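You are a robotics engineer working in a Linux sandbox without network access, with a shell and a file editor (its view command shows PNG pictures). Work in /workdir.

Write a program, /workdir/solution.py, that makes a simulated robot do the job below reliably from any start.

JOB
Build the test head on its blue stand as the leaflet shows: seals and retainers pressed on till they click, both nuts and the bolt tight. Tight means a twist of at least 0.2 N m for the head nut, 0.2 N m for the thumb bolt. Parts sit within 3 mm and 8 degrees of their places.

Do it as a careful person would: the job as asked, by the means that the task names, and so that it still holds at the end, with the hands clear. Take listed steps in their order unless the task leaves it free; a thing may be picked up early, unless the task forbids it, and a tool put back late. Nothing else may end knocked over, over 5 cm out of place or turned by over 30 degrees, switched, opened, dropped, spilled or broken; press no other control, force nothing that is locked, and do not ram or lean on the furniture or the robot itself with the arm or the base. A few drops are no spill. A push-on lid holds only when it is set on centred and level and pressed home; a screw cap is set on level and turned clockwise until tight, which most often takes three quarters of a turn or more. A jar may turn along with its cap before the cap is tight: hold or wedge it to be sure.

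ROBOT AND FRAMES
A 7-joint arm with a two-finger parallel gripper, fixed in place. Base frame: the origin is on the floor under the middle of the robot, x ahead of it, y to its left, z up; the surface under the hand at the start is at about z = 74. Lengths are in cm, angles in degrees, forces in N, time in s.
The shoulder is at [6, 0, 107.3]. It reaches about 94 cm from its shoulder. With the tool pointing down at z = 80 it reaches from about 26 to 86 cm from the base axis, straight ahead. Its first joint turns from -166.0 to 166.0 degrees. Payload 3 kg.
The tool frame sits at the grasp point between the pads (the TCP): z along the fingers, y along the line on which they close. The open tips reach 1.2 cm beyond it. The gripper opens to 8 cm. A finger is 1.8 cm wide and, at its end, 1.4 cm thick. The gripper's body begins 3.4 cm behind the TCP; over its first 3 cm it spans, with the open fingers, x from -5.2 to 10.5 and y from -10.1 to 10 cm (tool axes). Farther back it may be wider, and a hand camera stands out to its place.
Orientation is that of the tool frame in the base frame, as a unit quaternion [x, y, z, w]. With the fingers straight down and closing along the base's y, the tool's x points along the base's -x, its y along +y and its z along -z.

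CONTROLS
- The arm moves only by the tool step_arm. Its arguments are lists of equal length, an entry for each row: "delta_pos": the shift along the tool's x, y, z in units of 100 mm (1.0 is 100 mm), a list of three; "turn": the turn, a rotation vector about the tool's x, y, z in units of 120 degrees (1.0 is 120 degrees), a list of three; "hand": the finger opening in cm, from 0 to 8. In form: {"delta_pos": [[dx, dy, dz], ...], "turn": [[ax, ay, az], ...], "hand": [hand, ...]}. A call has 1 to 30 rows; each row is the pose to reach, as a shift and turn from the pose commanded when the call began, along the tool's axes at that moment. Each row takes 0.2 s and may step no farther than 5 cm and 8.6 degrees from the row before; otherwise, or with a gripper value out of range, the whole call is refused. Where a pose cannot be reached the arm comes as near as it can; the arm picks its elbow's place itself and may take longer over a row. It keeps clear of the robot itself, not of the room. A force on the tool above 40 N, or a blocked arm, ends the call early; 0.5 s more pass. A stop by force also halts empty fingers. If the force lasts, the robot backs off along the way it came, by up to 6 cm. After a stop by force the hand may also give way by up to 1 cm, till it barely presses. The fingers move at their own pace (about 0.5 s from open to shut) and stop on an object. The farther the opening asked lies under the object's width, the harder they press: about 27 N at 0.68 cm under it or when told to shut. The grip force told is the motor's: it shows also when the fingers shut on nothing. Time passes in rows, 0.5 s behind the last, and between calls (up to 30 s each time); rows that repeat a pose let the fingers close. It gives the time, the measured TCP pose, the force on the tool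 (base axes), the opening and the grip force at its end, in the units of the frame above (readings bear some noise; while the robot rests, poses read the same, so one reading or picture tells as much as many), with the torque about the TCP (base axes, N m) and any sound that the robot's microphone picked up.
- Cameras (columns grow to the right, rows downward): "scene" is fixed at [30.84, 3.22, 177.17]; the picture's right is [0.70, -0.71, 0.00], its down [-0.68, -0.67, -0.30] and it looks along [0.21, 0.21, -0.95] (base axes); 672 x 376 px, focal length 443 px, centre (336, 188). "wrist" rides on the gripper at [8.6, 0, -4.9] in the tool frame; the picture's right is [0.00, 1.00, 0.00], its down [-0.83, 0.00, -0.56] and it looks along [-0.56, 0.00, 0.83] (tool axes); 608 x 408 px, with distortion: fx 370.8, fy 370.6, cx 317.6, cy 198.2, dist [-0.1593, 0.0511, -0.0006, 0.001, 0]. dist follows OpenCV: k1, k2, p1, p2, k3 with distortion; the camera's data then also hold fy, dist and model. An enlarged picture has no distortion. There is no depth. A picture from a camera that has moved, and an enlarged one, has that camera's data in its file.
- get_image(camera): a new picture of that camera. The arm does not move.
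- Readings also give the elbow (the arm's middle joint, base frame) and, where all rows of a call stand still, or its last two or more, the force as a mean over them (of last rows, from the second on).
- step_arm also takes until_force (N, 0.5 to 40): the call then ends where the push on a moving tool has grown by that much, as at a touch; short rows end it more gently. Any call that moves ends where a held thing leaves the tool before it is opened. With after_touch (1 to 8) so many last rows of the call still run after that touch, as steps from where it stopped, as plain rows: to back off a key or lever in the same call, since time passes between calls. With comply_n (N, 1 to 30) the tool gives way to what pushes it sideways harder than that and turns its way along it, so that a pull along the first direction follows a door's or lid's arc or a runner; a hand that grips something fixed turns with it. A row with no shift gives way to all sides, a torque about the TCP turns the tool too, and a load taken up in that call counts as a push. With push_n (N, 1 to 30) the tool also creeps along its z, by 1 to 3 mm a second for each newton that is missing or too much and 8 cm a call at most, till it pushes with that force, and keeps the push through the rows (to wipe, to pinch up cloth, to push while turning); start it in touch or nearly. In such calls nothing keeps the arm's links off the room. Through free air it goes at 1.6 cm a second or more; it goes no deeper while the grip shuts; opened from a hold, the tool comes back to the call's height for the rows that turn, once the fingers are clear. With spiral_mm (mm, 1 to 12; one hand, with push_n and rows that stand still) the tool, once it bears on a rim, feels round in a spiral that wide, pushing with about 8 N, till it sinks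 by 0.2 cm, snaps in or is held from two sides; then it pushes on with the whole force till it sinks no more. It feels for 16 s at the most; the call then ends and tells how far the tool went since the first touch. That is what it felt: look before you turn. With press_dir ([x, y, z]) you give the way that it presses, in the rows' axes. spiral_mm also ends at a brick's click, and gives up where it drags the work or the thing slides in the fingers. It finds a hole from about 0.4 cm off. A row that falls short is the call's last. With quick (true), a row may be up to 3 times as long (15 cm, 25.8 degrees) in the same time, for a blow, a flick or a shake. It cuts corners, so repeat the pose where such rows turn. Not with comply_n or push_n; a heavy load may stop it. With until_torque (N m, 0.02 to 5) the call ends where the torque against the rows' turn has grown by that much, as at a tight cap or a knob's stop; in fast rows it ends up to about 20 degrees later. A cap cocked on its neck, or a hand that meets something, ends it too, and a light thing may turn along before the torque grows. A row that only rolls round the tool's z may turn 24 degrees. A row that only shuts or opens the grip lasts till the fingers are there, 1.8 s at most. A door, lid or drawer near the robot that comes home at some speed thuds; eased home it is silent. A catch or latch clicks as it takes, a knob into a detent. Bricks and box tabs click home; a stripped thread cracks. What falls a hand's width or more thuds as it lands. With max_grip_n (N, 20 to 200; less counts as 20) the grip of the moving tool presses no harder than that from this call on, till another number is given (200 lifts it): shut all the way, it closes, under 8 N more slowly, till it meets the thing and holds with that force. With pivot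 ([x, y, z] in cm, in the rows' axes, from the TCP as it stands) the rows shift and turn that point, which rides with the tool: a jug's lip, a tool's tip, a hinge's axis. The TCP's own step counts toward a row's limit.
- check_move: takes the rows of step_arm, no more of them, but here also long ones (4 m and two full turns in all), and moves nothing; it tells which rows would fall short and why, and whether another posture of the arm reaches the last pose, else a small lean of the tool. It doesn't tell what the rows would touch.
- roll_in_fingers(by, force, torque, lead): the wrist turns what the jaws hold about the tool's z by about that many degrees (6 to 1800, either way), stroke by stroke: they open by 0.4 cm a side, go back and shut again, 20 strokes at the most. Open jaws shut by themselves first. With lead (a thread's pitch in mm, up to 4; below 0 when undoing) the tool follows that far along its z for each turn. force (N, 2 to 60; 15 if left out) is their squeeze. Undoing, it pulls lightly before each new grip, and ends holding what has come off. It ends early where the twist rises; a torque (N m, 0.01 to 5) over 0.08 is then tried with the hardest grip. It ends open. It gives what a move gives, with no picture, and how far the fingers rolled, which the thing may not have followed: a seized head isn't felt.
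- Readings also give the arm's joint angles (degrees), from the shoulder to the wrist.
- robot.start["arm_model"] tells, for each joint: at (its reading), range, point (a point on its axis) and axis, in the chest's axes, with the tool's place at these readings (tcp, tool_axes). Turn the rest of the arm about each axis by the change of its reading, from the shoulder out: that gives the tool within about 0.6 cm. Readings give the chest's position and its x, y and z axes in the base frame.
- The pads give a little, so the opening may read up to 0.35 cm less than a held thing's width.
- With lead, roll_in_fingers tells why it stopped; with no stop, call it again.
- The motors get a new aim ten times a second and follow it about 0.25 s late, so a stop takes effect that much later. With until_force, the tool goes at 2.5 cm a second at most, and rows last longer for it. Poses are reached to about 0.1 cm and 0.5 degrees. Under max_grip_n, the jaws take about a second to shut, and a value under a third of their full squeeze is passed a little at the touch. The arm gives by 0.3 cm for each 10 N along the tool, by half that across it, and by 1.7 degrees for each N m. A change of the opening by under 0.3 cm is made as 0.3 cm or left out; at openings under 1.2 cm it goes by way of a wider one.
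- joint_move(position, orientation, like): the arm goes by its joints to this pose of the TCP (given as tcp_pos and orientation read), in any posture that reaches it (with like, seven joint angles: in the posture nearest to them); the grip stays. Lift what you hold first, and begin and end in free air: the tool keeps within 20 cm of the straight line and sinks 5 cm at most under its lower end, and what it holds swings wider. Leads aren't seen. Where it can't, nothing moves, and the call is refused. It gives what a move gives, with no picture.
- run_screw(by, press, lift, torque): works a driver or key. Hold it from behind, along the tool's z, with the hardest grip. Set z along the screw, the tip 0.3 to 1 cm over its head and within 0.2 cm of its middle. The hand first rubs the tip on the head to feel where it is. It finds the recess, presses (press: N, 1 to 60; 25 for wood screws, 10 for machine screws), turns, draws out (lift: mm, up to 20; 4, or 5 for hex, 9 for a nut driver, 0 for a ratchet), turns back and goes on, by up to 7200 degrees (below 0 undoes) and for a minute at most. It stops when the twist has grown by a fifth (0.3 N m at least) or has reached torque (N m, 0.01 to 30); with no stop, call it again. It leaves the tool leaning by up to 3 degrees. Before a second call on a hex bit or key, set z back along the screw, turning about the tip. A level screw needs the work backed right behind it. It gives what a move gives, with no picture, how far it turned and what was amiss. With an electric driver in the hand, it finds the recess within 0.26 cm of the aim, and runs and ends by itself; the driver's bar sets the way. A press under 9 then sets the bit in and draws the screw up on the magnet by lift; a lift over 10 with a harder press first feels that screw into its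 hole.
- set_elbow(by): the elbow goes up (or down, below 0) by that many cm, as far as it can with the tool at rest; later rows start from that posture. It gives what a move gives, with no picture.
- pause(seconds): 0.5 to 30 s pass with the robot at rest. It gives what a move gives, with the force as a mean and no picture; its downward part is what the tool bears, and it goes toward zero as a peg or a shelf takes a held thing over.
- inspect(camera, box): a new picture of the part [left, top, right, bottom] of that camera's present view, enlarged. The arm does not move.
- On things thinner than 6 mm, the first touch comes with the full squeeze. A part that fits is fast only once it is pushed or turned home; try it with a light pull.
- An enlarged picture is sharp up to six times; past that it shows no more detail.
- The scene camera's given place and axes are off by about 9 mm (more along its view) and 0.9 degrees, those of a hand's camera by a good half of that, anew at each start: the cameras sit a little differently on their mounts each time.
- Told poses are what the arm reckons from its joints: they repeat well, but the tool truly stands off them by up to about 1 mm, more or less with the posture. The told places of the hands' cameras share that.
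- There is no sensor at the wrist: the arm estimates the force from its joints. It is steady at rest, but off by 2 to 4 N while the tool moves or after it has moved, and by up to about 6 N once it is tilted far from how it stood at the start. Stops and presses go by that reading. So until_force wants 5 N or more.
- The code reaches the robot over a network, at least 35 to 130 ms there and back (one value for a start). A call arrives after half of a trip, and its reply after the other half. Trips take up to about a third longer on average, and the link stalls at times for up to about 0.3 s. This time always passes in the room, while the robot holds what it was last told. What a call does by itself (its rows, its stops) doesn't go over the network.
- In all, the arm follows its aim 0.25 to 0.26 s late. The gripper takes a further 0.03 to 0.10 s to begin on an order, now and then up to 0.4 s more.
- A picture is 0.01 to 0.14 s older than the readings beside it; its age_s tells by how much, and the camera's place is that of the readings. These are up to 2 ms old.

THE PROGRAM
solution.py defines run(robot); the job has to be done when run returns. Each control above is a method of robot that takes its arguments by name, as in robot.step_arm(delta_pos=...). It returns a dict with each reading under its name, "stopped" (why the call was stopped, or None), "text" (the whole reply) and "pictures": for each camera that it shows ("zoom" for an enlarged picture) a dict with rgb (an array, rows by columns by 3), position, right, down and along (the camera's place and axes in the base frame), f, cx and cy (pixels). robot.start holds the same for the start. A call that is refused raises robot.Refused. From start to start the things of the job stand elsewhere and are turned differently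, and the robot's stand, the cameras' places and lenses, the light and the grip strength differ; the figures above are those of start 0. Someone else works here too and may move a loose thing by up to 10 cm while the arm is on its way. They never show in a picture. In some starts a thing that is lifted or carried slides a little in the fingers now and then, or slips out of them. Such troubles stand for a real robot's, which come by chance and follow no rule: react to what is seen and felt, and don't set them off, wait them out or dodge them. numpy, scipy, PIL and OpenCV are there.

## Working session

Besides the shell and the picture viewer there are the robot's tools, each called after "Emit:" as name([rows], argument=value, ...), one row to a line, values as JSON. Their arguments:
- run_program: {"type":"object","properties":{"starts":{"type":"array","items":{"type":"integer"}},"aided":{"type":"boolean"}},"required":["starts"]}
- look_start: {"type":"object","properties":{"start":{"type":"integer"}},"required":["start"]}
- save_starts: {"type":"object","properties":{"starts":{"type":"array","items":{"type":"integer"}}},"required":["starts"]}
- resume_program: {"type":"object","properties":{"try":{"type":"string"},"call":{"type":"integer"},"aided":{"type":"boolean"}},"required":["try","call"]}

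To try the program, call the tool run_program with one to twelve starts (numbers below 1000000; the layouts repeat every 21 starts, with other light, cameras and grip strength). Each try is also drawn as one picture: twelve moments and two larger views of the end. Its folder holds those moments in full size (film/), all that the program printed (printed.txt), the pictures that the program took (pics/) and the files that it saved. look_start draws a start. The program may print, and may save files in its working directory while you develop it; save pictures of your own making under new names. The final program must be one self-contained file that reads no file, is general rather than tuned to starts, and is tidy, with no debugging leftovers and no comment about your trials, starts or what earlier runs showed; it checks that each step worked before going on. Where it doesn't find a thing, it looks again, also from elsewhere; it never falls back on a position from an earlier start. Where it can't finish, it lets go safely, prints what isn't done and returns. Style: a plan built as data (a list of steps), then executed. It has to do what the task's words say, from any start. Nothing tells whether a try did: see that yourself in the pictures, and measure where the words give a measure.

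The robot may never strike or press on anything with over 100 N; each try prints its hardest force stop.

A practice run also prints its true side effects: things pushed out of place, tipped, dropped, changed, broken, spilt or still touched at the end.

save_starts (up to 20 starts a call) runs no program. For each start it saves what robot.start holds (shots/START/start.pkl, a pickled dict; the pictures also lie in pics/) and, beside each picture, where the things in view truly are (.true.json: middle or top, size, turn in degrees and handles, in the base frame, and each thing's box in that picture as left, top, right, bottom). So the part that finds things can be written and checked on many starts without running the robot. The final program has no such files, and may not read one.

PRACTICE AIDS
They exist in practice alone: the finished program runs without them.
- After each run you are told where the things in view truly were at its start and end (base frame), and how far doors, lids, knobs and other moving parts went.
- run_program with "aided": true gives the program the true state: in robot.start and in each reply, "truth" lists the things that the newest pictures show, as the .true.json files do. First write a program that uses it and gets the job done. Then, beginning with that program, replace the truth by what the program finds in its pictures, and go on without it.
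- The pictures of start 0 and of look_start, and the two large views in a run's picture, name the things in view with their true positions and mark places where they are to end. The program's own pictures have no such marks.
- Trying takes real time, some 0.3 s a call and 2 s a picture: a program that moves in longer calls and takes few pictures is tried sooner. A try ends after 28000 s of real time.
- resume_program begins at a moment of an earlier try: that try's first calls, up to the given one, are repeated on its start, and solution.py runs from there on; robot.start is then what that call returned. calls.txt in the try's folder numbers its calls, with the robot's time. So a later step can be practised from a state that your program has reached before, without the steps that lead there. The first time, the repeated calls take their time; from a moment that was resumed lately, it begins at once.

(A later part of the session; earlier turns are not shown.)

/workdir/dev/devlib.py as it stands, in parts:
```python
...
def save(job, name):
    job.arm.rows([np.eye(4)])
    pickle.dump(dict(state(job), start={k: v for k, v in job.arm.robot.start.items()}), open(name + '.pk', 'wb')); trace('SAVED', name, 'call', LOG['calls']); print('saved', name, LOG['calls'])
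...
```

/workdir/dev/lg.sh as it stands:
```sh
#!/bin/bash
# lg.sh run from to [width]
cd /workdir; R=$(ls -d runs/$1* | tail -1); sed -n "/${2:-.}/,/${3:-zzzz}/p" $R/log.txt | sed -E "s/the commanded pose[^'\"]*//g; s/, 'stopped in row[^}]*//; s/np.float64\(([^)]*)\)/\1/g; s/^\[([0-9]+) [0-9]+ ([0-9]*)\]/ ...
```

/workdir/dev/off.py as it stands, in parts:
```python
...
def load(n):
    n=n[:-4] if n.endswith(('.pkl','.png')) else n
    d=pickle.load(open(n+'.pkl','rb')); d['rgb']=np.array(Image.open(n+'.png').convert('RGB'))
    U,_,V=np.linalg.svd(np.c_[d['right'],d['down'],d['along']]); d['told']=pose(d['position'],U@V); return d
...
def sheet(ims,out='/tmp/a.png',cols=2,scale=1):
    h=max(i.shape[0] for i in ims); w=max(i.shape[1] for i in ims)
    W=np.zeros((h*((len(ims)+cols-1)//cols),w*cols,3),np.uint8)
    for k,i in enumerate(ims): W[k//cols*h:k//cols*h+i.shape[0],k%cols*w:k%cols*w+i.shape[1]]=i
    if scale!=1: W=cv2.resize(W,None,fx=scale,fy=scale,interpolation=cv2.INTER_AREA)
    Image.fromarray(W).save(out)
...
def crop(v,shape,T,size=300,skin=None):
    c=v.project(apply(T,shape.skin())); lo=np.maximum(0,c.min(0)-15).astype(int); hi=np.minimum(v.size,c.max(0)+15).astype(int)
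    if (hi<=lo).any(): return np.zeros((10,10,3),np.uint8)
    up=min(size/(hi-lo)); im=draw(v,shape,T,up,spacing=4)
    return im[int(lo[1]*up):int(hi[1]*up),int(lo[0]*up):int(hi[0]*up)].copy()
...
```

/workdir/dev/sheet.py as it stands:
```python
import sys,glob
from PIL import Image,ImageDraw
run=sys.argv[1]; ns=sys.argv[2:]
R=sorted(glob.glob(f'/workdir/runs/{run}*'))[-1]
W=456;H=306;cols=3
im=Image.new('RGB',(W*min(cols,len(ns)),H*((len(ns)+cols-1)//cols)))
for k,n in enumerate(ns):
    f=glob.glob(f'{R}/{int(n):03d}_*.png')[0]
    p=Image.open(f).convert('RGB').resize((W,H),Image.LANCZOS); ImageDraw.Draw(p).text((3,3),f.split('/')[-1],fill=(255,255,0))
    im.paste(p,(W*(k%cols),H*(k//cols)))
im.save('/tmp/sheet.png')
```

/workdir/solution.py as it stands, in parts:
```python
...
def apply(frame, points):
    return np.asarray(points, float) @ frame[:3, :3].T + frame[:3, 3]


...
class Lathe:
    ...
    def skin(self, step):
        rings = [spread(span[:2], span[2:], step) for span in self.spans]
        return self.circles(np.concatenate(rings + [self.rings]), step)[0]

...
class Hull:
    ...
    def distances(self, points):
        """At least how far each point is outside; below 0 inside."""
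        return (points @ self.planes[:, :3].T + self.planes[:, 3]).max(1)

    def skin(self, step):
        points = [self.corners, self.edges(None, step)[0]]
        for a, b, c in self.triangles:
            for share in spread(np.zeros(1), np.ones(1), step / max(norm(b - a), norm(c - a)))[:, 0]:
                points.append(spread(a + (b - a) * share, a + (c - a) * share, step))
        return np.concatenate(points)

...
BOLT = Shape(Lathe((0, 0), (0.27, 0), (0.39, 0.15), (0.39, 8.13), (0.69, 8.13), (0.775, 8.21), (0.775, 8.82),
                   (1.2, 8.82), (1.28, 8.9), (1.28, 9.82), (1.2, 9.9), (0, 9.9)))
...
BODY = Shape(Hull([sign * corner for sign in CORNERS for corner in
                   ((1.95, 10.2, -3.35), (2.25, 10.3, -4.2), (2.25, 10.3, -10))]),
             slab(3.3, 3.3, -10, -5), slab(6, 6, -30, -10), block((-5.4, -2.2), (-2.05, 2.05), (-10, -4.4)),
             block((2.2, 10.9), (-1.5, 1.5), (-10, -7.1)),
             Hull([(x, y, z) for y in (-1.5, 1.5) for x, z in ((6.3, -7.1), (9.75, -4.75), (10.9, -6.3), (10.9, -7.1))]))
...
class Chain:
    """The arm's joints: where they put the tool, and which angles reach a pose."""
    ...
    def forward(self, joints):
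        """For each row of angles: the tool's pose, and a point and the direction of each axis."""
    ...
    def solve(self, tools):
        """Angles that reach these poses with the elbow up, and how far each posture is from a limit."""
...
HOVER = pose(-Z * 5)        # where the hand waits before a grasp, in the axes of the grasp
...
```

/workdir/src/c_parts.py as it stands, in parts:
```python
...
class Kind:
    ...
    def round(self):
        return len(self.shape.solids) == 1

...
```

View /tmp/sheet.png

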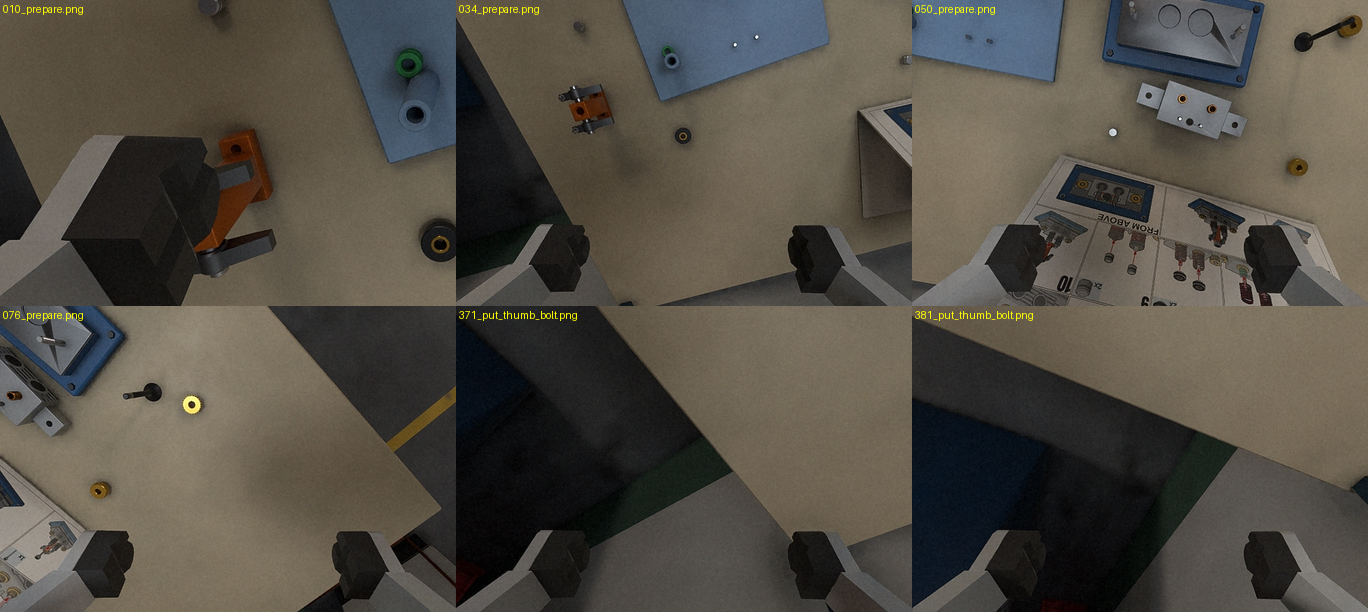

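View /workdir/runs/031_start9/film.png

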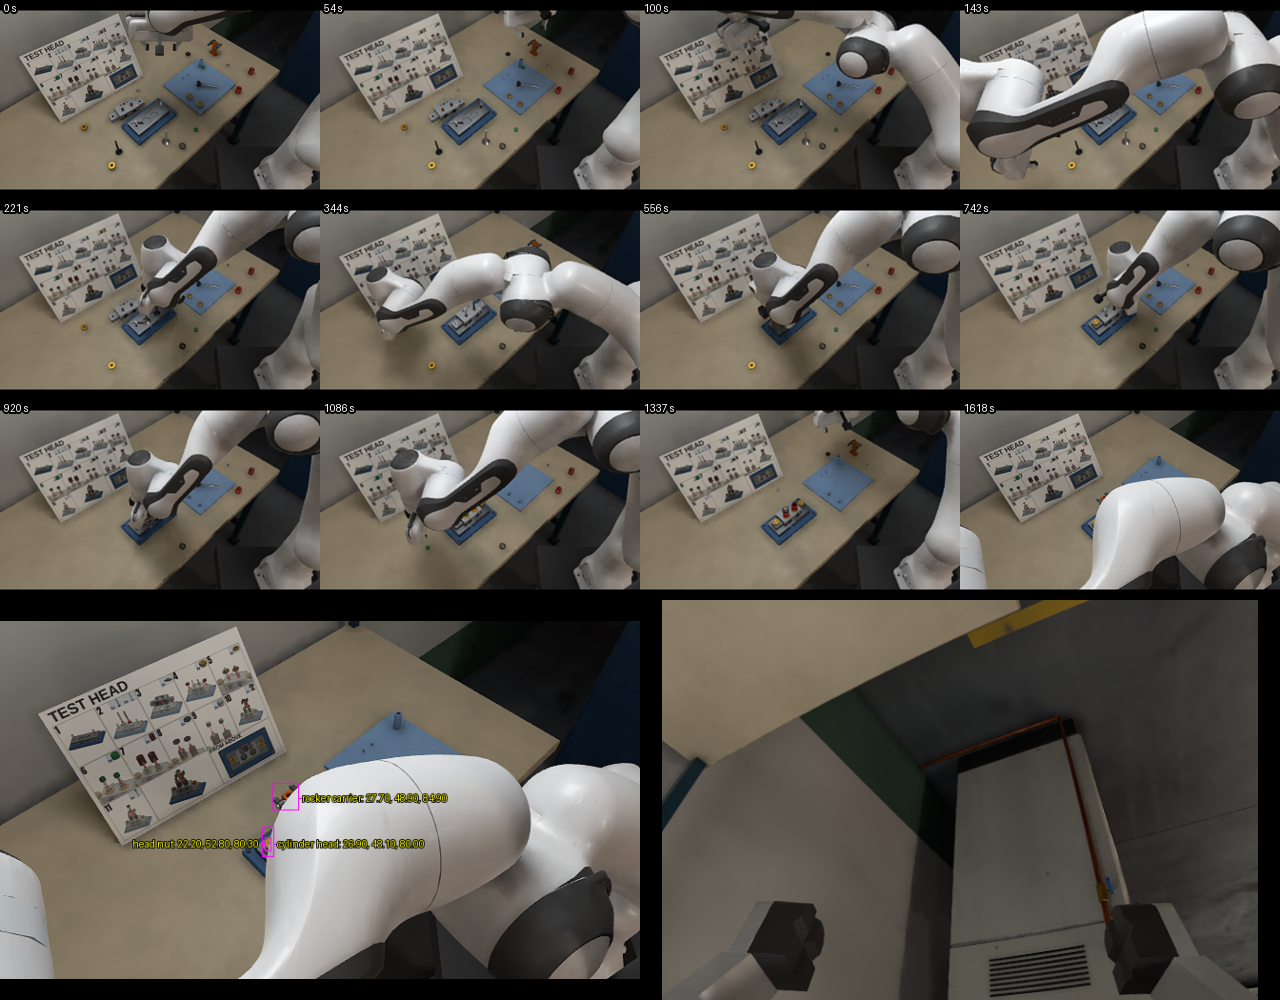

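```bash
cd /workdir; ls runs/031_start9/film; python3 - <<'E'
from PIL import Image
import glob
fs=sorted(glob.glob('runs/031_start9/film/*'))
sel=[f for f in fs][:12]
im=Image.new('RGB',(1280,720))
print(Image.open(fs[0]).size)
for k,f in enumerate(sel):
    p=Image.open(f).convert('RGB'); w,h=p.size
    p=p.crop((int(w*.48),int(h*.08),int(w*.9),int(h*.62))).resize((320,240),Image.LANCZOS)
    im.paste(p,(320*(k%4),240*(k//4)))
im.save('/tmp/sheet.png')
E
dev/lg.sh 031_start9 "put exhaust stem seal 0" "put intake valve spring 0" 190
```

```text
00_0s.png
01_54s.png
02_100s.png
03_143s.png
04_221s.png
05_344s.png
06_556s.png
07_742s.png
08_920s.png
09_1086s.png
10_1337s.png
11_1618s.png
(640, 400)
429 209 ===== put exhaust stem seal 0
431 210 measure stem seal .80 [.1 -.01 .01] lean 0 | err [.16 -.07 .04] t0
433 212 tell [63.13 13.38] head .15/0
435 214 tell [63.13 13.38] retainer .08/26 cap .11/114 valve .18/89 valve .23/90 bolt .16/91 seat .05/0
437 216 tell [92.42 20.66] retainer .16/149 cap .20/97 valve .17/90 valve .19/100 bolt .17/84 seat .13/39
439 218 tell [63.02 61.04] retainer .24/46 cap .24/92 valve .17/90 valve .23/89 bolt .20/81 seat .15/49
441 220 tell [77.95 7.69] retainer .25/149 cap .17/121 valve .24/91 valve .15/93 bolt .25/85 seat .14/44
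444 221 measure stem seal .89 [.05 .05 -.] lean 0 | err [.21 -.02 .04] t0
446 221 at grasp [-.06 -.04 .04] [-2.8 2.6 -1.] tilt 48 48
447 221 gripped stem seal 1.49 [-2.2 1.6 -1.3]
449 221 >> step_arm {'stopped': 'row 5: the held thing left the tool', 'heard': 'thud, thud, thud'}
449 221 TROUBLE it slipped in the fingers
451 221 ===== put exhaust stem seal 1
455 223 tell [74.94 11.75] head .19/0
456 224 tell [56.42 26.24] seal .76/180
458 226 tell [74.94 11.75] retainer .08/180 cap .12/180 valve .15/93 valve .22/89 bolt .15/92 seat .06/0
460 228 tell [72.56 27.3] retainer .12/40 cap .14/180 valve .16/100 valve .23/95 bolt .13/91 seat .09/0
462 230 tell [59.39 -.6] retainer .10/180 cap .18/180 valve .14/83 valve .19/90 bolt .15/91 seat .07/89
464 232 tell [62.39 60.27] retainer .20/50 cap .25/44 valve .19/96 valve .28/86 bolt .22/77 seat .12/52
466 234 tell [66.26 15.04] retainer .11/35 cap .22/92 valve .27/0 valve .26/0 bolt .22/76 seat .05/43
468 236 tell [60.5 25.97] retainer .17/38 cap .39/154 valve .15/0 valve .18/0 bolt .22/180 seat .10/44
470 238 tell [64.59 2.25] retainer .09/24 cap .16/180 valve .13/94 valve .21/99 bolt .13/88 seat .07/65
472 240 tell [65.85 2.26] retainer .09/44 cap .10/117 valve .16/94 valve .22/92 bolt .14/84 seat .07/47
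474 241 measure stem seal .76 [.05 -. .01] lean 180 | err [.12 -.05 .03] t180
476 243 tell [62.17 14.11] head .18/0
477 244 tell [80.12 9.27] seal .32/120
479 246 tell [62.17 14.11] retainer .08/92 cap .10/180 valve .16/90 valve .24/92 bolt .17/90 seat .06/93
481 248 tell [96.35 23.61] retainer .22/38 cap .26/35 valve .13/94 valve .18/0 bolt .17/92 seat .12/38
483 250 tell [63.79 27.42] retainer .17/0 cap .34/180 valve .16/95 valve .23/90 bolt .22/97 seat .10/22
485 252 tell [78.38 8.] retainer .21/0 cap .16/112 valve .24/0 valve .14/94 bolt .25/86 seat .13/44
487 254 tell [61.66 59.86] retainer .22/47 cap .23/85 valve .20/99 valve .20/91 bolt .14/180 seat .16/51
489 256 tell [81.09 11.] retainer .21/0 cap .16/85 valve .41/94 valve .24/89 bolt .33/92 seat .13/43
491 258 tell [99.57 26.26] retainer .00/0 cap .00/0 valve .11/88 valve .14/91 bolt .16/86 seat .07/0
493 259 measure stem seal .78 [.06 -. .01] lean 180 | err [.18 -.05 .04] t180
495 259 at grasp [.05 -.09 -.01] [-2.2 5.4 2.2] tilt 48 -30
496 259 gripped stem seal 1.43 [-1.9 5. 2.4]
501 259 set down stem seal [14.04 63.04 74.87] lean 102 [1.6 -.5 2.3]
507 260 measure stem seal .66 [.21 .32 -.19] lean 90 | err [.14 -.05 .09] t90
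511 262 measure stem seal .67 [.03 .08 .01] lean 90 | err [.17 .03 .1] t90
513 262 at grasp [.05 .02 .05] [-2.7 1.8 -1.4] tilt 48 -12
514 262 gripped stem seal 1.46 [-3.1 1.7 -1.5]
519 262 set down stem seal [13.97 63.02 74.87] lean 30 [.7 -.4 4.1]
524 263 measure stem seal .79 [.33 .14 .01] lean 0 | err [.15 .03 .04] t0
527 265 measure stem seal .34 [-. .04 -.] lean 0 | err [.15 .07 .03] t0
529 265 at grasp [.01 .03 .05] [-.3 1. .] tilt 0 None
530 265 gripped stem seal 1.4 [. 1. .4]
531 265 >> step_arm {'stopped': 'row 4: the held thing left the tool'}
531 265 TROUBLE it slipped in the fingers
533 265 ===== put exhaust stem seal 2
536 267 tell [10.16 82.18] head .15/0
537 268 tell [14.64 62.75] seal .84/0
539 270 tell [10.16 82.18] retainer .08/53 cap .11/180 valve .12/96 valve .18/92 bolt .12/96 seat .06/0
541 272 tell [12.55 89.48] retainer .10/91 cap .12/116 valve .11/89 valve .16/94 bolt .11/180 seat .07/89
543 273 measure stem seal .77 [.03 .04 .01] lean 0 | err [.12 -.01 .05] t0
546 275 measure stem seal .34 [.02 .04 -.01] lean 0 | err [.14 .03 .04] t0
548 275 at grasp [.02 -.02 -.02] [-.6 1.1 .3] tilt 0 None
549 275 gripped stem seal 1.4 [-.4 1.1 .8]
552 276 held stem seal .74 .74 .74 [-.04 -.02 .04] [-.61 -.16 -.] | err [.14 .07 .02] t1
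552 276 drift .62 [.03 .11 -.02]
554 276 down [-.07 -.03 .12] [-.3 -.5 2.9]
557 277 drift .57 [.02 .02 -.01]
557 277 on axis stem seal .69 .80 [-.02 -.01 .16] lean .3 | err [.18 -.08 .01] t0
558 277 SAVED s14 call 558
558 277 ===== press exhaust stem seal 0
560 278 drift .51 [-.01 .07 -.02]
563 278 >> step_arm {'stopped': 'row 6: FORCE'}
564 278 push 14 .08 [-.8 -3.8 13.8]
565 278 >> step_arm {'heard': 'snap'}
565 278 push 24 -.02 [-2. -7. 22.7]
569 278 SAVED s15 call 569
569 278 ===== put intake valve spring 0
```

View /tmp/sheet.png

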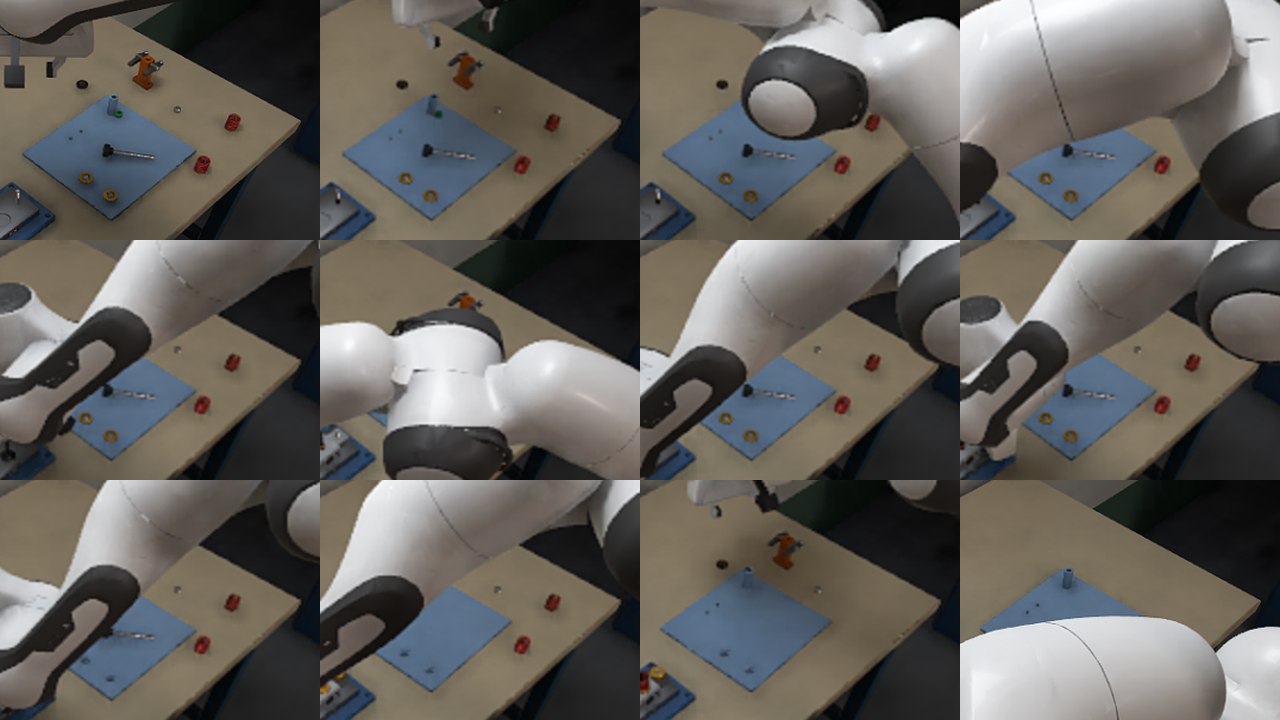

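```bash
cd /workdir; python3 dev/sheet.py 031_start9 210 211 221 222 223 242; sed -n '443,452p' runs/031_start9/calls.txt | cut -c1-420; python3 - <<'E'
import sys; sys.path.insert(0,'/workdir')
import pickle,glob,numpy as np
np.set_printoptions(precision=2,suppress=True)
for n in (211,221,222,224):
    d=pickle.load(open(glob.glob(f'runs/031_start9/{n}_*.pkl')[0],'rb'))
    print(n,d['position'],d['q'])
    print([(t[0],t[1][:3,3],t[1][:3,2],round(t[3],2)) for t in d['state']['things'] if 'bolt' in t[0] or 'seal' in t[0]])
    print([(t['name'],t.get('centre')) for t in d['truth']])
E
```

```text
443 967.5 s inspect
444 974.7 s step_arm
445 976.4 s step_arm
446 977.4 s step_arm
447 978.9 s step_arm
448 980.8 s step_arm
449 981.9 s step_arm
450 983.7 s step_arm
451 990.4 s step_arm
452 991.4 s step_arm
211 [45.71 18.92 99.29] [29.1, 6.4, -4.1, 131.1, 1.1, 42.7, 2.0]
[('stem seal', array([57.27, 23.73, 74.82]), array([-0.,  0.,  1.]), np.float64(0.8)), ('thumb bolt', array([66.9 , 17.5 , 83.92]), array([-0.01, -0.  , -1.  ]), np.float64(0.34)), ('thumb bolt', array([-29.73,  84.38,  83.92]), array([-0., -0., -1.]), np.float64(0.39)), ('thumb bolt', array([44.88, 17.92, 75.44]), array([0.11, 0.99, 0.11]), np.float64(0.55)), ('thumb bolt', array([-25.69, 106.13,  74.34]), array([ 0.46, -0.88,  0.11]), np.float64(0.3)), ('thumb bolt', array([-13.45, 100.65,  83.9 ]), array([ 0., -0., -1.]), np.float64(0.3)), ('stem seal', array([24.88, 48.83, 81.94]), array([ 0., -0.,  1.]), 0.0)]
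[('bright intake valve', [24.7, 48.9, 81.8]), ('black exhaust valve', [27.8, 46.0, 81.8]), ('cylinder head', [26.9, 48.0, 80.0]), ('spring seat', [27.8, 45.9, 81.5]), ('valve spring', [43.0, 9.3, 75.6]), ('lash cap', [43.2, 54.2, 74.5]), ('spring seat', [24.8, 48.8, 81.5]), ('valve spring', [54.8, 1.4, 75.6]), ('lash cap', [59.6, 11.5, 74.5]), ('rocker carrier', [67.9, 18.1, 77.7]), ('stem seal', [57.1, 23.8, 75.3]), ('spring retainer', [15.5, 34.7, 74.5]), ('head nut', [22.2, 52.8, 80.3]), ('stem seal', [24.8, 48.9, 82.5]), ('spring retainer', [67.1, 30.8, 74.5]), ('head nut', [31.5, 43.4, 80.3])]
221 [57.06 23.49 89.47] [21.5, 25.6, 2.6, 129.6, 138.3, 19.8, 22.9]
[('stem seal', array([57.27, 23.73, 74.82]), array([-0.,  0.,  1.]), np.float64(0.8)), ('thumb bolt', array([66.9 , 17.5 , 83.92]), array([-0.01, -0.  , -1.  ]), np.float64(0.34)), ('thumb bolt', array([-29.73,  84.38,  83.92]), array([-0., -0., -1.]), np.float64(0.39)), ('thumb bolt', array([44.88, 17.92, 75.44]), array([0.11, 0.99, 0.11]), np.float64(0.55)), ('thumb bolt', array([-25.69, 106.13,  74.34]), array([ 0.46, -0.88,  0.11]), np.float64(0.3)), ('thumb bolt', array([-13.45, 100.65,  83.9 ]), array([ 0., -0., -1.]), np.float64(0.3)), ('stem seal', array([24.88, 48.83, 81.94]), array([ 0., -0.,  1.]), 0.0)]
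[('bright intake valve', [24.7, 48.9, 81.8]), ('black exhaust valve', [27.8, 46.0, 81.8]), ('cylinder head', [26.9, 48.0, 80.0]), ('spring seat', [27.8, 45.9, 81.5]), ('valve spring', [43.0, 9.3, 75.6]), ('lash cap', [43.2, 54.2, 74.5]), ('spring seat', [24.8, 48.8, 81.5]), ('valve spring', [54.8, 1.4, 75.6]), ('lash cap', [59.6, 11.5, 74.5]), ('rocker carrier', [67.9, 18.1, 77.7]), ('stem seal', [57.1, 23.8, 75.3]), ('spring retainer', [15.5, 34.7, 74.5]), ('head nut', [22.2, 52.8, 80.3]), ('stem seal', [24.8, 48.9, 82.5]), ('spring retainer', [67.1, 30.8, 74.5]), ('head nut', [31.5, 43.4, 80.3])]
222 [ 56.22  27.15 110.06] [25.6, 34.7, 3.2, 73.7, -0.4, 97.7, 2.7]
[('thumb bolt', array([66.9 , 17.5 , 83.92]), array([-0.01, -0.  , -1.  ]), np.float64(0.34)), ('thumb bolt', array([-29.73,  84.38,  83.92]), array([-0., -0., -1.]), np.float64(0.39)), ('thumb bolt', array([44.88, 17.92, 75.44]), array([0.11, 0.99, 0.11]), np.float64(0.55)), ('thumb bolt', array([-25.69, 106.13,  74.34]), array([ 0.46, -0.88,  0.11]), np.float64(0.3)), ('thumb bolt', array([-13.45, 100.65,  83.9 ]), array([ 0., -0., -1.]), np.float64(0.3)), ('stem seal', array([24.88, 48.83, 81.94]), array([ 0., -0.,  1.]), 0.0)]
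[('bright intake valve', [24.7, 48.9, 81.8]), ('black exhaust valve', [27.8, 46.0, 81.8]), ('cylinder head', [26.9, 48.0, 80.0]), ('spring seat', [27.8, 45.9, 81.5]), ('valve spring', [43.0, 9.3, 75.6]), ('lash cap', [43.2, 54.2, 74.5]), ('spring seat', [24.8, 48.8, 81.5]), ('valve spring', [54.8, 1.4, 75.6]), ('lash cap', [59.6, 11.5, 74.5]), ('rocker carrier', [67.9, 18.1, 77.7]), ('stem seal', [56.6, 25.7, 75.3]), ('spring retainer', [15.5, 34.7, 74.5]), ('head nut', [22.2, 52.8, 80.3]), ('stem seal', [24.8, 48.9, 82.5]), ('spring retainer', [67.1, 30.8, 74.5]), ('head nut', [31.5, 43.4, 80.3])]
224 [ 56.22  27.16 110.05] [25.6, 34.7, 3.2, 73.7, -0.4, 97.7, 2.7]
[('thumb bolt', array([66.9 , 17.5 , 83.92]), array([-0.01, -0.  , -1.  ]), np.float64(0.34)), ('thumb bolt', array([-29.73,  84.38,  83.92]), array([-0., -0., -1.]), np.float64(0.39)), ('thumb bolt', array([44.88, 17.92, 75.44]), array([0.11, 0.99, 0.11]), np.float64(0.55)), ('thumb bolt', array([-25.69, 106.13,  74.34]), array([ 0.46, -0.88,  0.11]), np.float64(0.3)), ('thumb bolt', array([-13.45, 100.65,  83.9 ]), array([ 0., -0., -1.]), np.float64(0.3)), ('stem seal', array([24.88, 48.83, 81.94]), array([ 0., -0.,  1.]), 0.0)]
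[('bright intake valve', [24.7, 48.9, 81.8]), ('black exhaust valve', [27.8, 46.0, 81.8]), ('cylinder head', [26.9, 48.0, 80.0]), ('spring seat', [27.8, 45.9, 81.5]), ('valve spring', [43.0, 9.3, 75.6]), ('lash cap', [43.2, 54.2, 74.5]), ('spring seat', [24.8, 48.8, 81.5]), ('valve spring', [54.8, 1.4, 75.6]), ('lash cap', [59.6, 11.5, 74.5]), ('rocker carrier', [67.9, 18.1, 77.7]), ('stem seal', [56.6, 25.7, 75.3]), ('spring retainer', [15.5, 34.7, 74.5]), ('head nut', [22.2, 52.8, 80.3]), ('stem seal', [24.8, 48.9, 82.5]), ('spring retainer', [67.1, 30.8, 74.5]), ('head nut', [31.5, 43.4, 80.3])]
```

View /tmp/sheet.png

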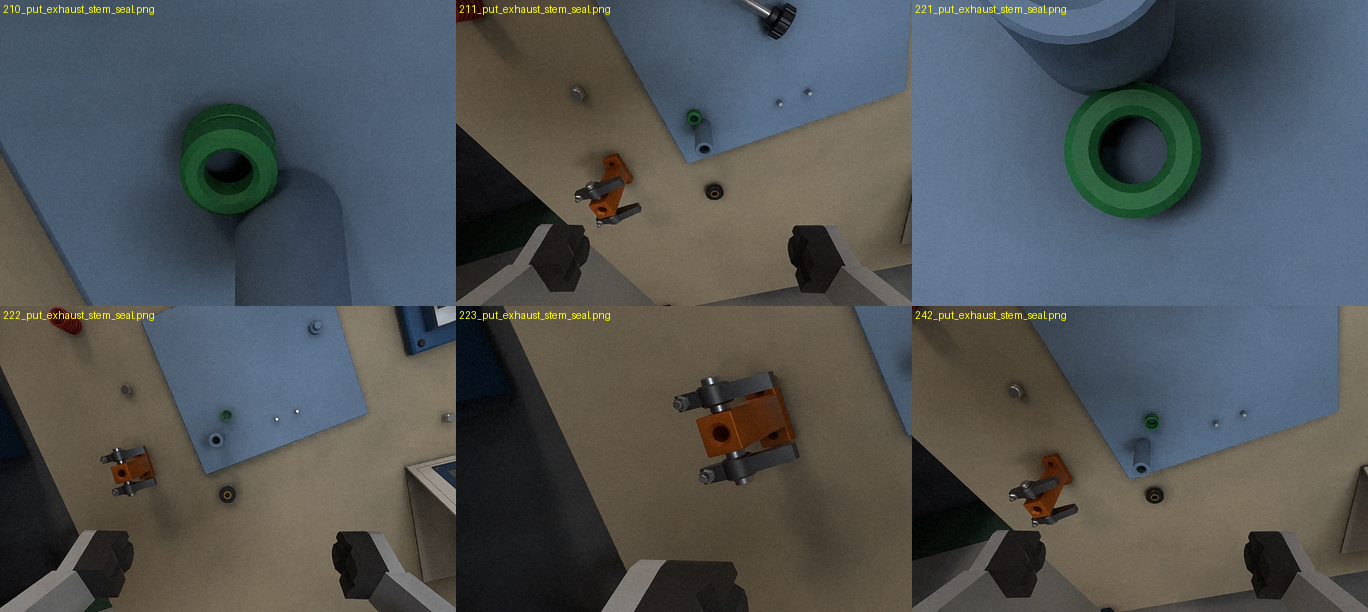

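```bash
cd /workdir; cat > /tmp/a.py <<'E'
import sys; sys.path.insert(0,'/workdir')
from solution import *
import glob
st=pickle.load(open('runs/031_start9/s13.pk','rb'))
ch=Chain(st['start'])
print(st['start']['arm_model'])
d=pickle.load(open(glob.glob('runs/031_start9/221_*.pkl')[0],'rb'))
T,P,A=ch.forward(np.array([d['q']]))
print(T[0]); print(P[0]); print(A[0])
g=T[0]@inv(HOVER)
j,r=ch.solve([T[0],g]); print(j,r)
T,P,A=ch.forward(j[1:]); print(P[0]); print(A[0])
b=[t for t in d['state']['things'] if 'bolt' in t[0] and t[3]>.5][0][1]
print('bolt',b[:3,3],apply(b,Z*9.4))
sk=apply(b,BOLT.skin())
loc=apply(inv(g),sk); print(loc.min(0),loc.max(0), apply(inv(g),apply(b,Z*9.4)))
for s,f in BODY.solids: print(s.distances(loc).min())
E
python3 /tmp/a.py
```

```text
{'at': [55.19, -3.72, 0.4, 123.65, 0.04, 60.07, 55.54], 'range': [[-164.0, 164.0], [-99.0, 99.0], [-164.0, 164.0], [6.0, 174.0], [-164.0, 164.0], [-33.0, 179.0], [-209.0, 119.0]], 'point': [[6.0, 0.0, 0.0], [6.0, 0.0, 0.0], [4.83, -1.68, 31.53], [9.48, 5.11, 32.07], [30.62, 35.96, 20.06], [30.62, 35.96, 20.06], [35.59, 43.22, 9.36]], 'axis': [[0.0, 0.0, 1.0], [-0.8211, 0.5708, 0.0], [-0.0371, -0.0533, 0.9979], [-0.825, 0.5651, -0.0005], [0.4899, 0.7149, -0.4989], [-0.8248, 0.5654, 0.0002], [-0.0001, 0.0001, -1.0]], 'slides': [False, False, False, False, False, False, False], 'tcp': [35.59, 43.22, -0.64], 'tool_axes': [[-1.0, -0.0005, 0.0001], [-0.0005, 1.0, 0.0001], [-0.0001, 0.0001, -1.0]]}
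[[ 0.52  0.71  0.47 54.84]
 [ 0.53 -0.71  0.47 21.25]
 [ 0.67  0.   -0.74 80.07]
 [ 0.    0.    0.    1.  ]]
[[  6.     0.   107.31]
 [  6.     0.   107.31]
 [ 18.7    5.01 135.8 ]
 [ 25.48   8.08 132.25]
 [ 46.83  18.19 100.86]
 [ 46.83  18.19 100.86]
 [ 50.1   16.53  87.5 ]]
[[ 0.    0.    1.  ]
 [-0.37  0.93  0.  ]
 [ 0.4   0.16  0.9 ]
 [-0.4   0.91  0.02]
 [ 0.38  0.19 -0.91]
 [ 0.86 -0.44  0.26]
 [ 0.47  0.47 -0.74]]
[[ 24.22  25.52   0.   129.86 137.74  20.53  24.36]
 [ 25.39  34.22   0.   121.57 140.49  20.52  22.56]] [8.53 8.52]
[[  6.     0.   107.31]
 [  6.     0.   107.31]
 [ 22.05   7.62 133.44]
 [ 28.22  10.55 128.8 ]
 [ 49.24  20.52  97.16]
 [ 49.24  20.52  97.16]
 [ 52.47  18.89  83.79]]
[[ 0.    0.    1.  ]
 [-0.43  0.9   0.  ]
 [ 0.51  0.24  0.83]
 [-0.43  0.9  -0.  ]
 [ 0.37  0.18 -0.91]
 [ 0.85 -0.45  0.26]
 [ 0.47  0.47 -0.74]]
bolt [44.88 17.92 75.44] [45.87 27.21 76.45]
[-10.26 -11.84  -8.14] [-2.71 -4.54 -2.41] [ -3.95 -10.58  -3.75]
0.47208539911668823
3.8162809396322475
2.6941837054474576
3.4456598204658544
7.394748849817131
7.908895403143858
```

```bash
cd /workdir; dev/lg.sh 031_start11 "put intake valve 0" "put intake spring seat 0" 150 | grep -E "=====|at grasp|TROUBLE|missed|set down|>>" | head -50; ls runs/031_start11/film
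```

```text
63 044 ===== put intake valve 0
70 047 at grasp [.02 .02 .07] [. .2 .4] tilt 0 None
80 049 ===== put exhaust valve 0
87 052 at grasp [-.05 -.08 -.05] [.6 -.6 1.4] tilt 0 None
101 056 ===== put cylinder head 0
108 059 at grasp [. .02 -.11] [.1 -.3 -.1] tilt 0 None
119 061 ===== put intake nut 0
126 064 at grasp [. -. .] [1.3 -.9 .2] tilt 0 None
136 066 ===== tighten intake nut 0
148 069 TROUBLE row 1 steps farther than a row can; nothing moved
150 069 ===== tighten intake nut 1
168 073 TROUBLE row 1 steps farther than a row can; nothing moved
170 073 ===== tighten intake nut 2
187 078 ===== put exhaust nut 0
196 083 at grasp [-.01 -. -.05] [1. -.4 1.2] tilt 0 None
206 085 ===== tighten exhaust nut 0
225 089 TROUBLE row 1 steps farther than a row can; nothing moved
227 089 ===== tighten exhaust nut 1
247 094 ===== align cylinder head 0
252 096 ===== put intake spring seat 0
00_0s.png
01_46s.png
02_84s.png
03_122s.png
04_178s.png
05_259s.png
06_429s.png
07_601s.png
08_785s.png
09_920s.png
10_1076s.png
11_1228s.png
```

View /workdir/runs/031_start11/film.png

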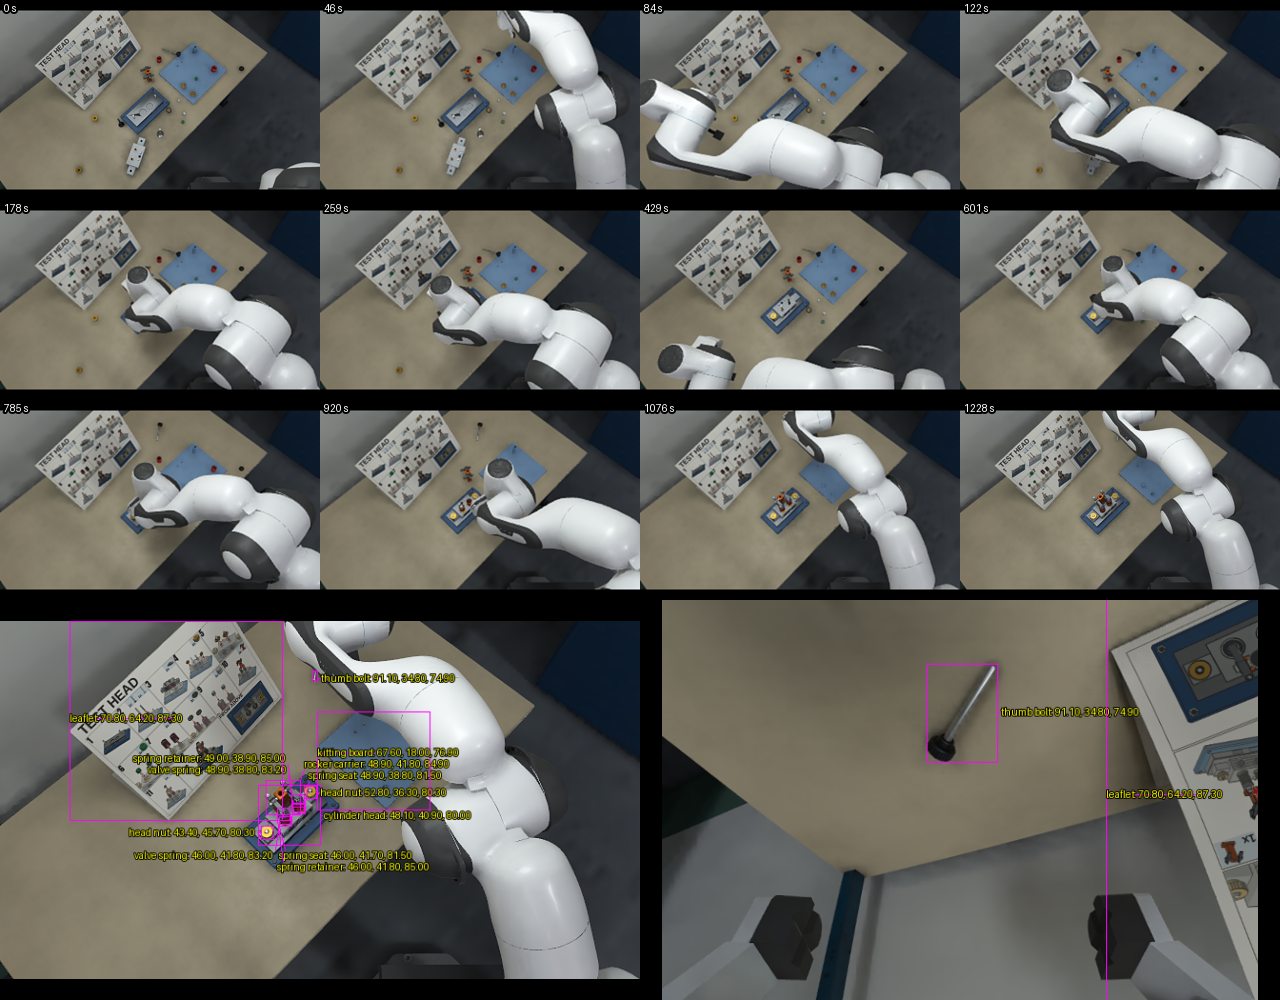

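```bash
cd /workdir; dev/lg.sh 031_start11 "put intake spring seat 0" "press intake stem seal 0" 170; python3 dev/sheet.py 031_start11 97 103 110; cat > /tmp/a.py <<'E'
import sys; sys.path.insert(0,'/workdir')
from solution import *
import glob
for n in (97,103,109):
    d=pickle.load(open(glob.glob(f'runs/031_start11/{n:03d}_*.pkl')[0],'rb'))
    print(n,d['position'],[(t[0],t[1][:3,3],round(t[3],2)) for t in d['state']['things'] if 'bolt' in t[0] or 'seat' in t[0] or 'seal' in t[0] or 'board' in t[0]])
    print([(t['name'],t.get('centre')) for t in d['truth'] if 'bolt' in t['name'] or 'board' in t['name'] or 'sea' in t['name']])
E
python3 /tmp/a.py
```

```text
252 096 ===== put intake spring seat 0
254 097 measure spring seat .76 [.06 -.05 -.] lean 0 | err [.01 -.01 .05] t0
257 099 measure spring seat .69 [-.02 .01 -.01] lean 0 | err [-.01 -. .03] t0
259 099 at grasp [.01 -.06 -.02] [1. -.6 .9] tilt 0 None
260 099 gripped spring seat 2.52 [-.2 . -.1]
263 100 held spring seat .63 .63 .63 [-.09 -.04 .02] [-.02 -.54 -.01] | err [.05 -.06 -.02] t0
263 100 drift .58 [.04 -.01 -.01]
265 100 down [.02 .05 .61] [3.1 2.6 2.6]
268 101 drift .56 [.03 . -.01]
268 101 on axis spring seat .64 .71 [.05 -.01 .03] lean .6 | err [.03 -.07 .05] t0
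269 101 SAVED s10 call 269
269 101 ===== put exhaust spring seat 0
271 102 measure spring seat .77 [.07 -.04 .] lean 0 | err [.06 -.04 .04] t0
274 104 measure spring seat .68 [-.04 -.03 .] lean 0 | err [.03 -.07 .04] t0
276 104 at grasp [-.01 -.02 .03] [.5 -.1 .4] tilt 0 None
277 104 gripped spring seat 2.52 [.6 -.3 .1]
280 105 held spring seat .63 .63 .63 [-.06 -.01 -.] [.46 -.41 .01] | err [.04 -.03 -.07] t0
280 105 drift .58 [.01 . .02]
282 105 down [.01 .05 .52] [1.8 .7 2.8]
285 106 drift .55 [-. .01 .04]
285 106 on axis spring seat .63 .71 [.02 -. -.01] lean .3 | err [.04 -.01 .05] t0
286 106 SAVED s11 call 286
286 106 ===== put intake stem seal 0
288 107 measure stem seal .81 [.02 -.05 .01] lean 0 | err [.01 -.03 .04] t0
289 108 missed thumb bolt [78.82 28.61 75.28]
291 110 tell [96.53 34.54] retainer .37/73 cap .26/36 valve .35/98 valve .32/96 bolt .52/84 seat .16/21
293 111 measure stem seal .78 [-.01 -.01 .] lean 0 | err [-.01 -.04 .04] t0
295 111 at grasp [-.04 .01 -.12] [. -.4 .8] tilt 0 None
296 111 gripped stem seal 1.46 [.8 . .5]
299 112 held stem seal .69 .69 .69 [-.09 -.01 .05] [.14 -.75 .] | err [.05 .1 -.04] t0
299 112 drift .61 [.02 .05 -.01]
301 112 >> step_arm {'stopped': 'row 17: FORCE'}
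301 112 down [.02 .08 .07] [.2 -.4 .8]
304 113 drift .60 [.03 .09 -.05]
304 113 on axis stem seal .69 .73 [.04 -.01 .13] lean .2 | err [.02 .03 -.06] t0
305 113 SAVED s12 call 305
305 113 ===== press intake stem seal 0
97 [48.13 18.51 99.83] [('kitting board', array([67.59, 18.1 , 74.  ]), 0.0), ('stem seal', array([63.58, 16.73, 74.81]), np.float64(0.88)), ('spring seat', array([55.59, 18.8 , 75.5 ]), np.float64(0.77)), ('spring seat', array([59.85, 23.03, 75.52]), np.float64(0.79)), ('thumb bolt', array([81.1 , 32.9 , 74.33]), np.float64(0.47)), ('stem seal', array([42.31, 24.  , 74.01]), np.float64(0.77))]
[('spring seat', [55.6, 18.8, 75.8]), ('spring seat', [59.9, 23.0, 75.8]), ('stem seal', [63.6, 16.7, 75.3]), ('stem seal', [42.4, 23.9, 74.5])]
103 [43.81 14.83 99.9 ] [('kitting board', array([67.59, 18.1 , 74.  ]), 0.0), ('stem seal', array([63.58, 16.73, 74.81]), np.float64(0.88)), ('spring seat', array([55.66, 18.76, 75.51]), np.float64(0.77)), ('thumb bolt', array([81.1 , 32.9 , 74.33]), np.float64(0.47)), ('stem seal', array([42.31, 24.  , 74.01]), np.float64(0.77)), ('spring seat', array([45.97, 41.77, 81.19]), 0.0)]
[('spring seat', [55.6, 18.8, 75.8]), ('spring seat', [46.0, 41.8, 81.5]), ('stem seal', [63.6, 16.7, 75.3]), ('stem seal', [42.4, 23.9, 74.5])]
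109 [51.52 13.54 99.32] [('kitting board', array([67.59, 18.1 , 74.  ]), 0.0), ('stem seal', array([63.61, 16.67, 74.82]), np.float64(0.81)), ('stem seal', array([42.31, 24.  , 74.01]), np.float64(0.77)), ('spring seat', array([45.97, 41.77, 81.19]), 0.0), ('spring seat', array([48.93, 38.79, 81.19]), 0.0)]
[('spring seat', [48.9, 38.8, 81.5]), ('spring seat', [46.0, 41.8, 81.5]), ('stem seal', [63.6, 16.7, 75.3]), ('stem seal', [42.4, 23.9, 74.5])]
```

View /tmp/sheet.png

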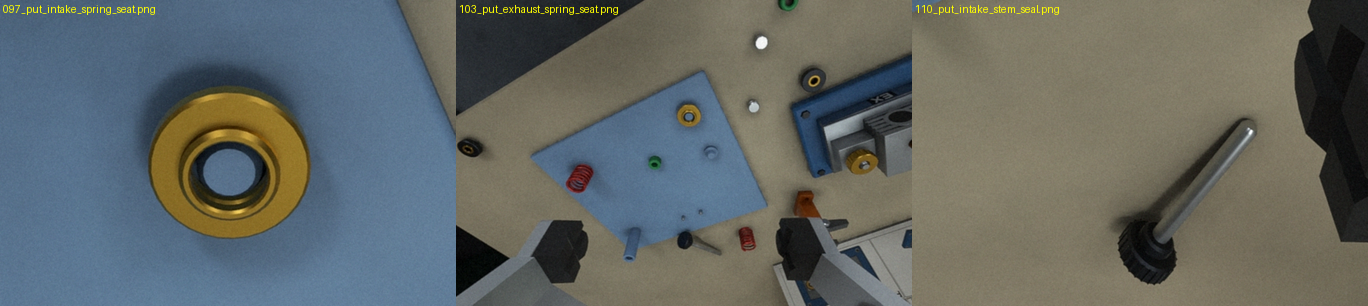

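```bash
cd /workdir; cat > solution.py <<'E'
import numpy as np
from PIL import Image
def run(robot):
    print(robot.start['tcp_pos'], robot.start['time'])
    r = robot.get_image(camera='scene')
    for t in r.get('truth') or []:
        if 'bolt' in t['name'] or 'seal' in t['name']: print(t)
    r = robot.pause(seconds=3)
    print(r.get('heard'))
E
```

```text
(no output)
```

Emit:
resume_program(try="031_start9", call=447, aided=true)

```text
start 9: the program ran to its end; ended at 984 s after 2 calls; force stops 0; side effects: th bolt on the floor; th board is still touched; th seal0 is still touched; picture: runs/032_start9/film.png
truly, at the start (base frame, cm): bright intake valve middle [17.5, 41.1, 78.5], turned 57.0 degrees; black exhaust valve middle [12.7, 58.9, 78.5], turned -165.0 degrees; cylinder head middle [31.6, 58.0, 76.4], turned -53.0 degrees; spring seat middle [35.0, 26.9, 75.8], turned -45.0 degrees; valve spring middle [43.0, 9.3, 75.6], turned -149.0 degrees; lash cap middle [43.2, 54.2, 74.5], turned 164.0 degrees; spring seat middle [39.2, 31.1, 75.8], turned -45.0 degrees; valve spring middle [54.8, 1.4, 75.6], turned -2.0 degrees; lash cap middle [59.6, 11.5, 74.5], turned 98.0 degrees; rocker carrier middle [67.9, 18.1, 77.7], turned -139.0 degrees; stem seal middle [57.1, 23.8, 75.3], turned -57.0 degrees; spring retainer middle [15.5, 34.7, 74.5], turned 94.0 degrees; head nut middle [22.8, 74.4, 74.7], turned -160.0 degrees; stem seal middle [23.0, 29.1, 74.5], turned -139.0 degrees; spring retainer middle [67.1, 30.8, 74.5], turned -4.0 degrees; head nut middle [6.8, 60.6, 74.7], turned -34.0 degrees
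truly, at the end (base frame, cm): bright intake valve middle [24.8, 48.9, 81.8], turned 52.0 degrees; black exhaust valve middle [27.8, 46.0, 81.8], turned 162.0 degrees; cylinder head middle [26.9, 48.0, 80.0], turned -44.0 degrees; spring seat middle [27.8, 45.9, 81.5], turned -9.0 degrees; valve spring middle [43.0, 9.3, 75.6], turned -149.0 degrees; lash cap middle [43.2, 54.2, 74.5], turned 164.0 degrees; spring seat middle [24.8, 48.8, 81.5], turned -9.0 degrees; valve spring middle [54.8, 1.4, 75.6], turned -2.0 degrees; rocker carrier middle [67.9, 18.1, 77.7], turned -139.0 degrees; stem seal middle [57.0, 23.4, 77.8], turned -71.0 degrees; spring retainer middle [15.5, 34.7, 74.5], turned 94.0 degrees; head nut middle [22.2, 52.8, 80.3], turned -132.0 degrees; stem seal middle [24.8, 48.9, 82.5], turned -122.0 degrees; spring retainer middle [67.1, 30.8, 74.5], turned -4.0 degrees; head nut middle [31.5, 43.4, 80.3], turned -15.0 degrees; kitting board middle [47.4, 25.9, 78.4], turned -45.0 degrees
[57.15, 23.56, 78.99] 979.7
{'name': 'stem seal', 'centre': [56.9, 23.4, 77.9], 'size': [1.6, 1.5, 1.0], 'yaw': -71.0, 'tilt': 1, 'foot_top_z': [77.3, 78.4]}
{'name': 'stem seal', 'centre': [24.8, 48.9, 82.5], 'size': [1.6, 1.5, 1.0], 'yaw': -122.0, 'tilt': 0, 'foot_top_z': [81.9, 83.0]}
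thud
```

```bash
cd /workdir; cat > solution.py <<'E'
import numpy as np
from PIL import Image
def shot(robot, k):
    p = robot.inspect(camera='wrist', box=[0,0,608,408])['pictures']['zoom']; Image.fromarray(p['rgb']).save('w%d.png' % k)
    p = robot.inspect(camera='scene', box=[310,50,580,230])['pictures']['zoom']; Image.fromarray(p['rgb']).save('s%d.png' % k)
def run(robot):
    print(robot.start['tcp_pos'], robot.start['time'], robot.start['finger_gap'])
    shot(robot, 0)
    r = robot.pause(seconds=10); print(r.get('heard'))
    shot(robot, 1)
    for k in range(5):
        r = robot.step_arm(delta_pos=[[0,0,.05],[0,0,.1]], turn=[[0,0,0]]*2, hand=[robot.start['finger_gap']]*2)
        print(r['tcp_pos'], r['wrist_force'], r.get('heard'))
        r = robot.pause(seconds=2); print(r.get('heard'))
        if k > 2: shot(robot, k-1)
E
```

```text
(no output)
```

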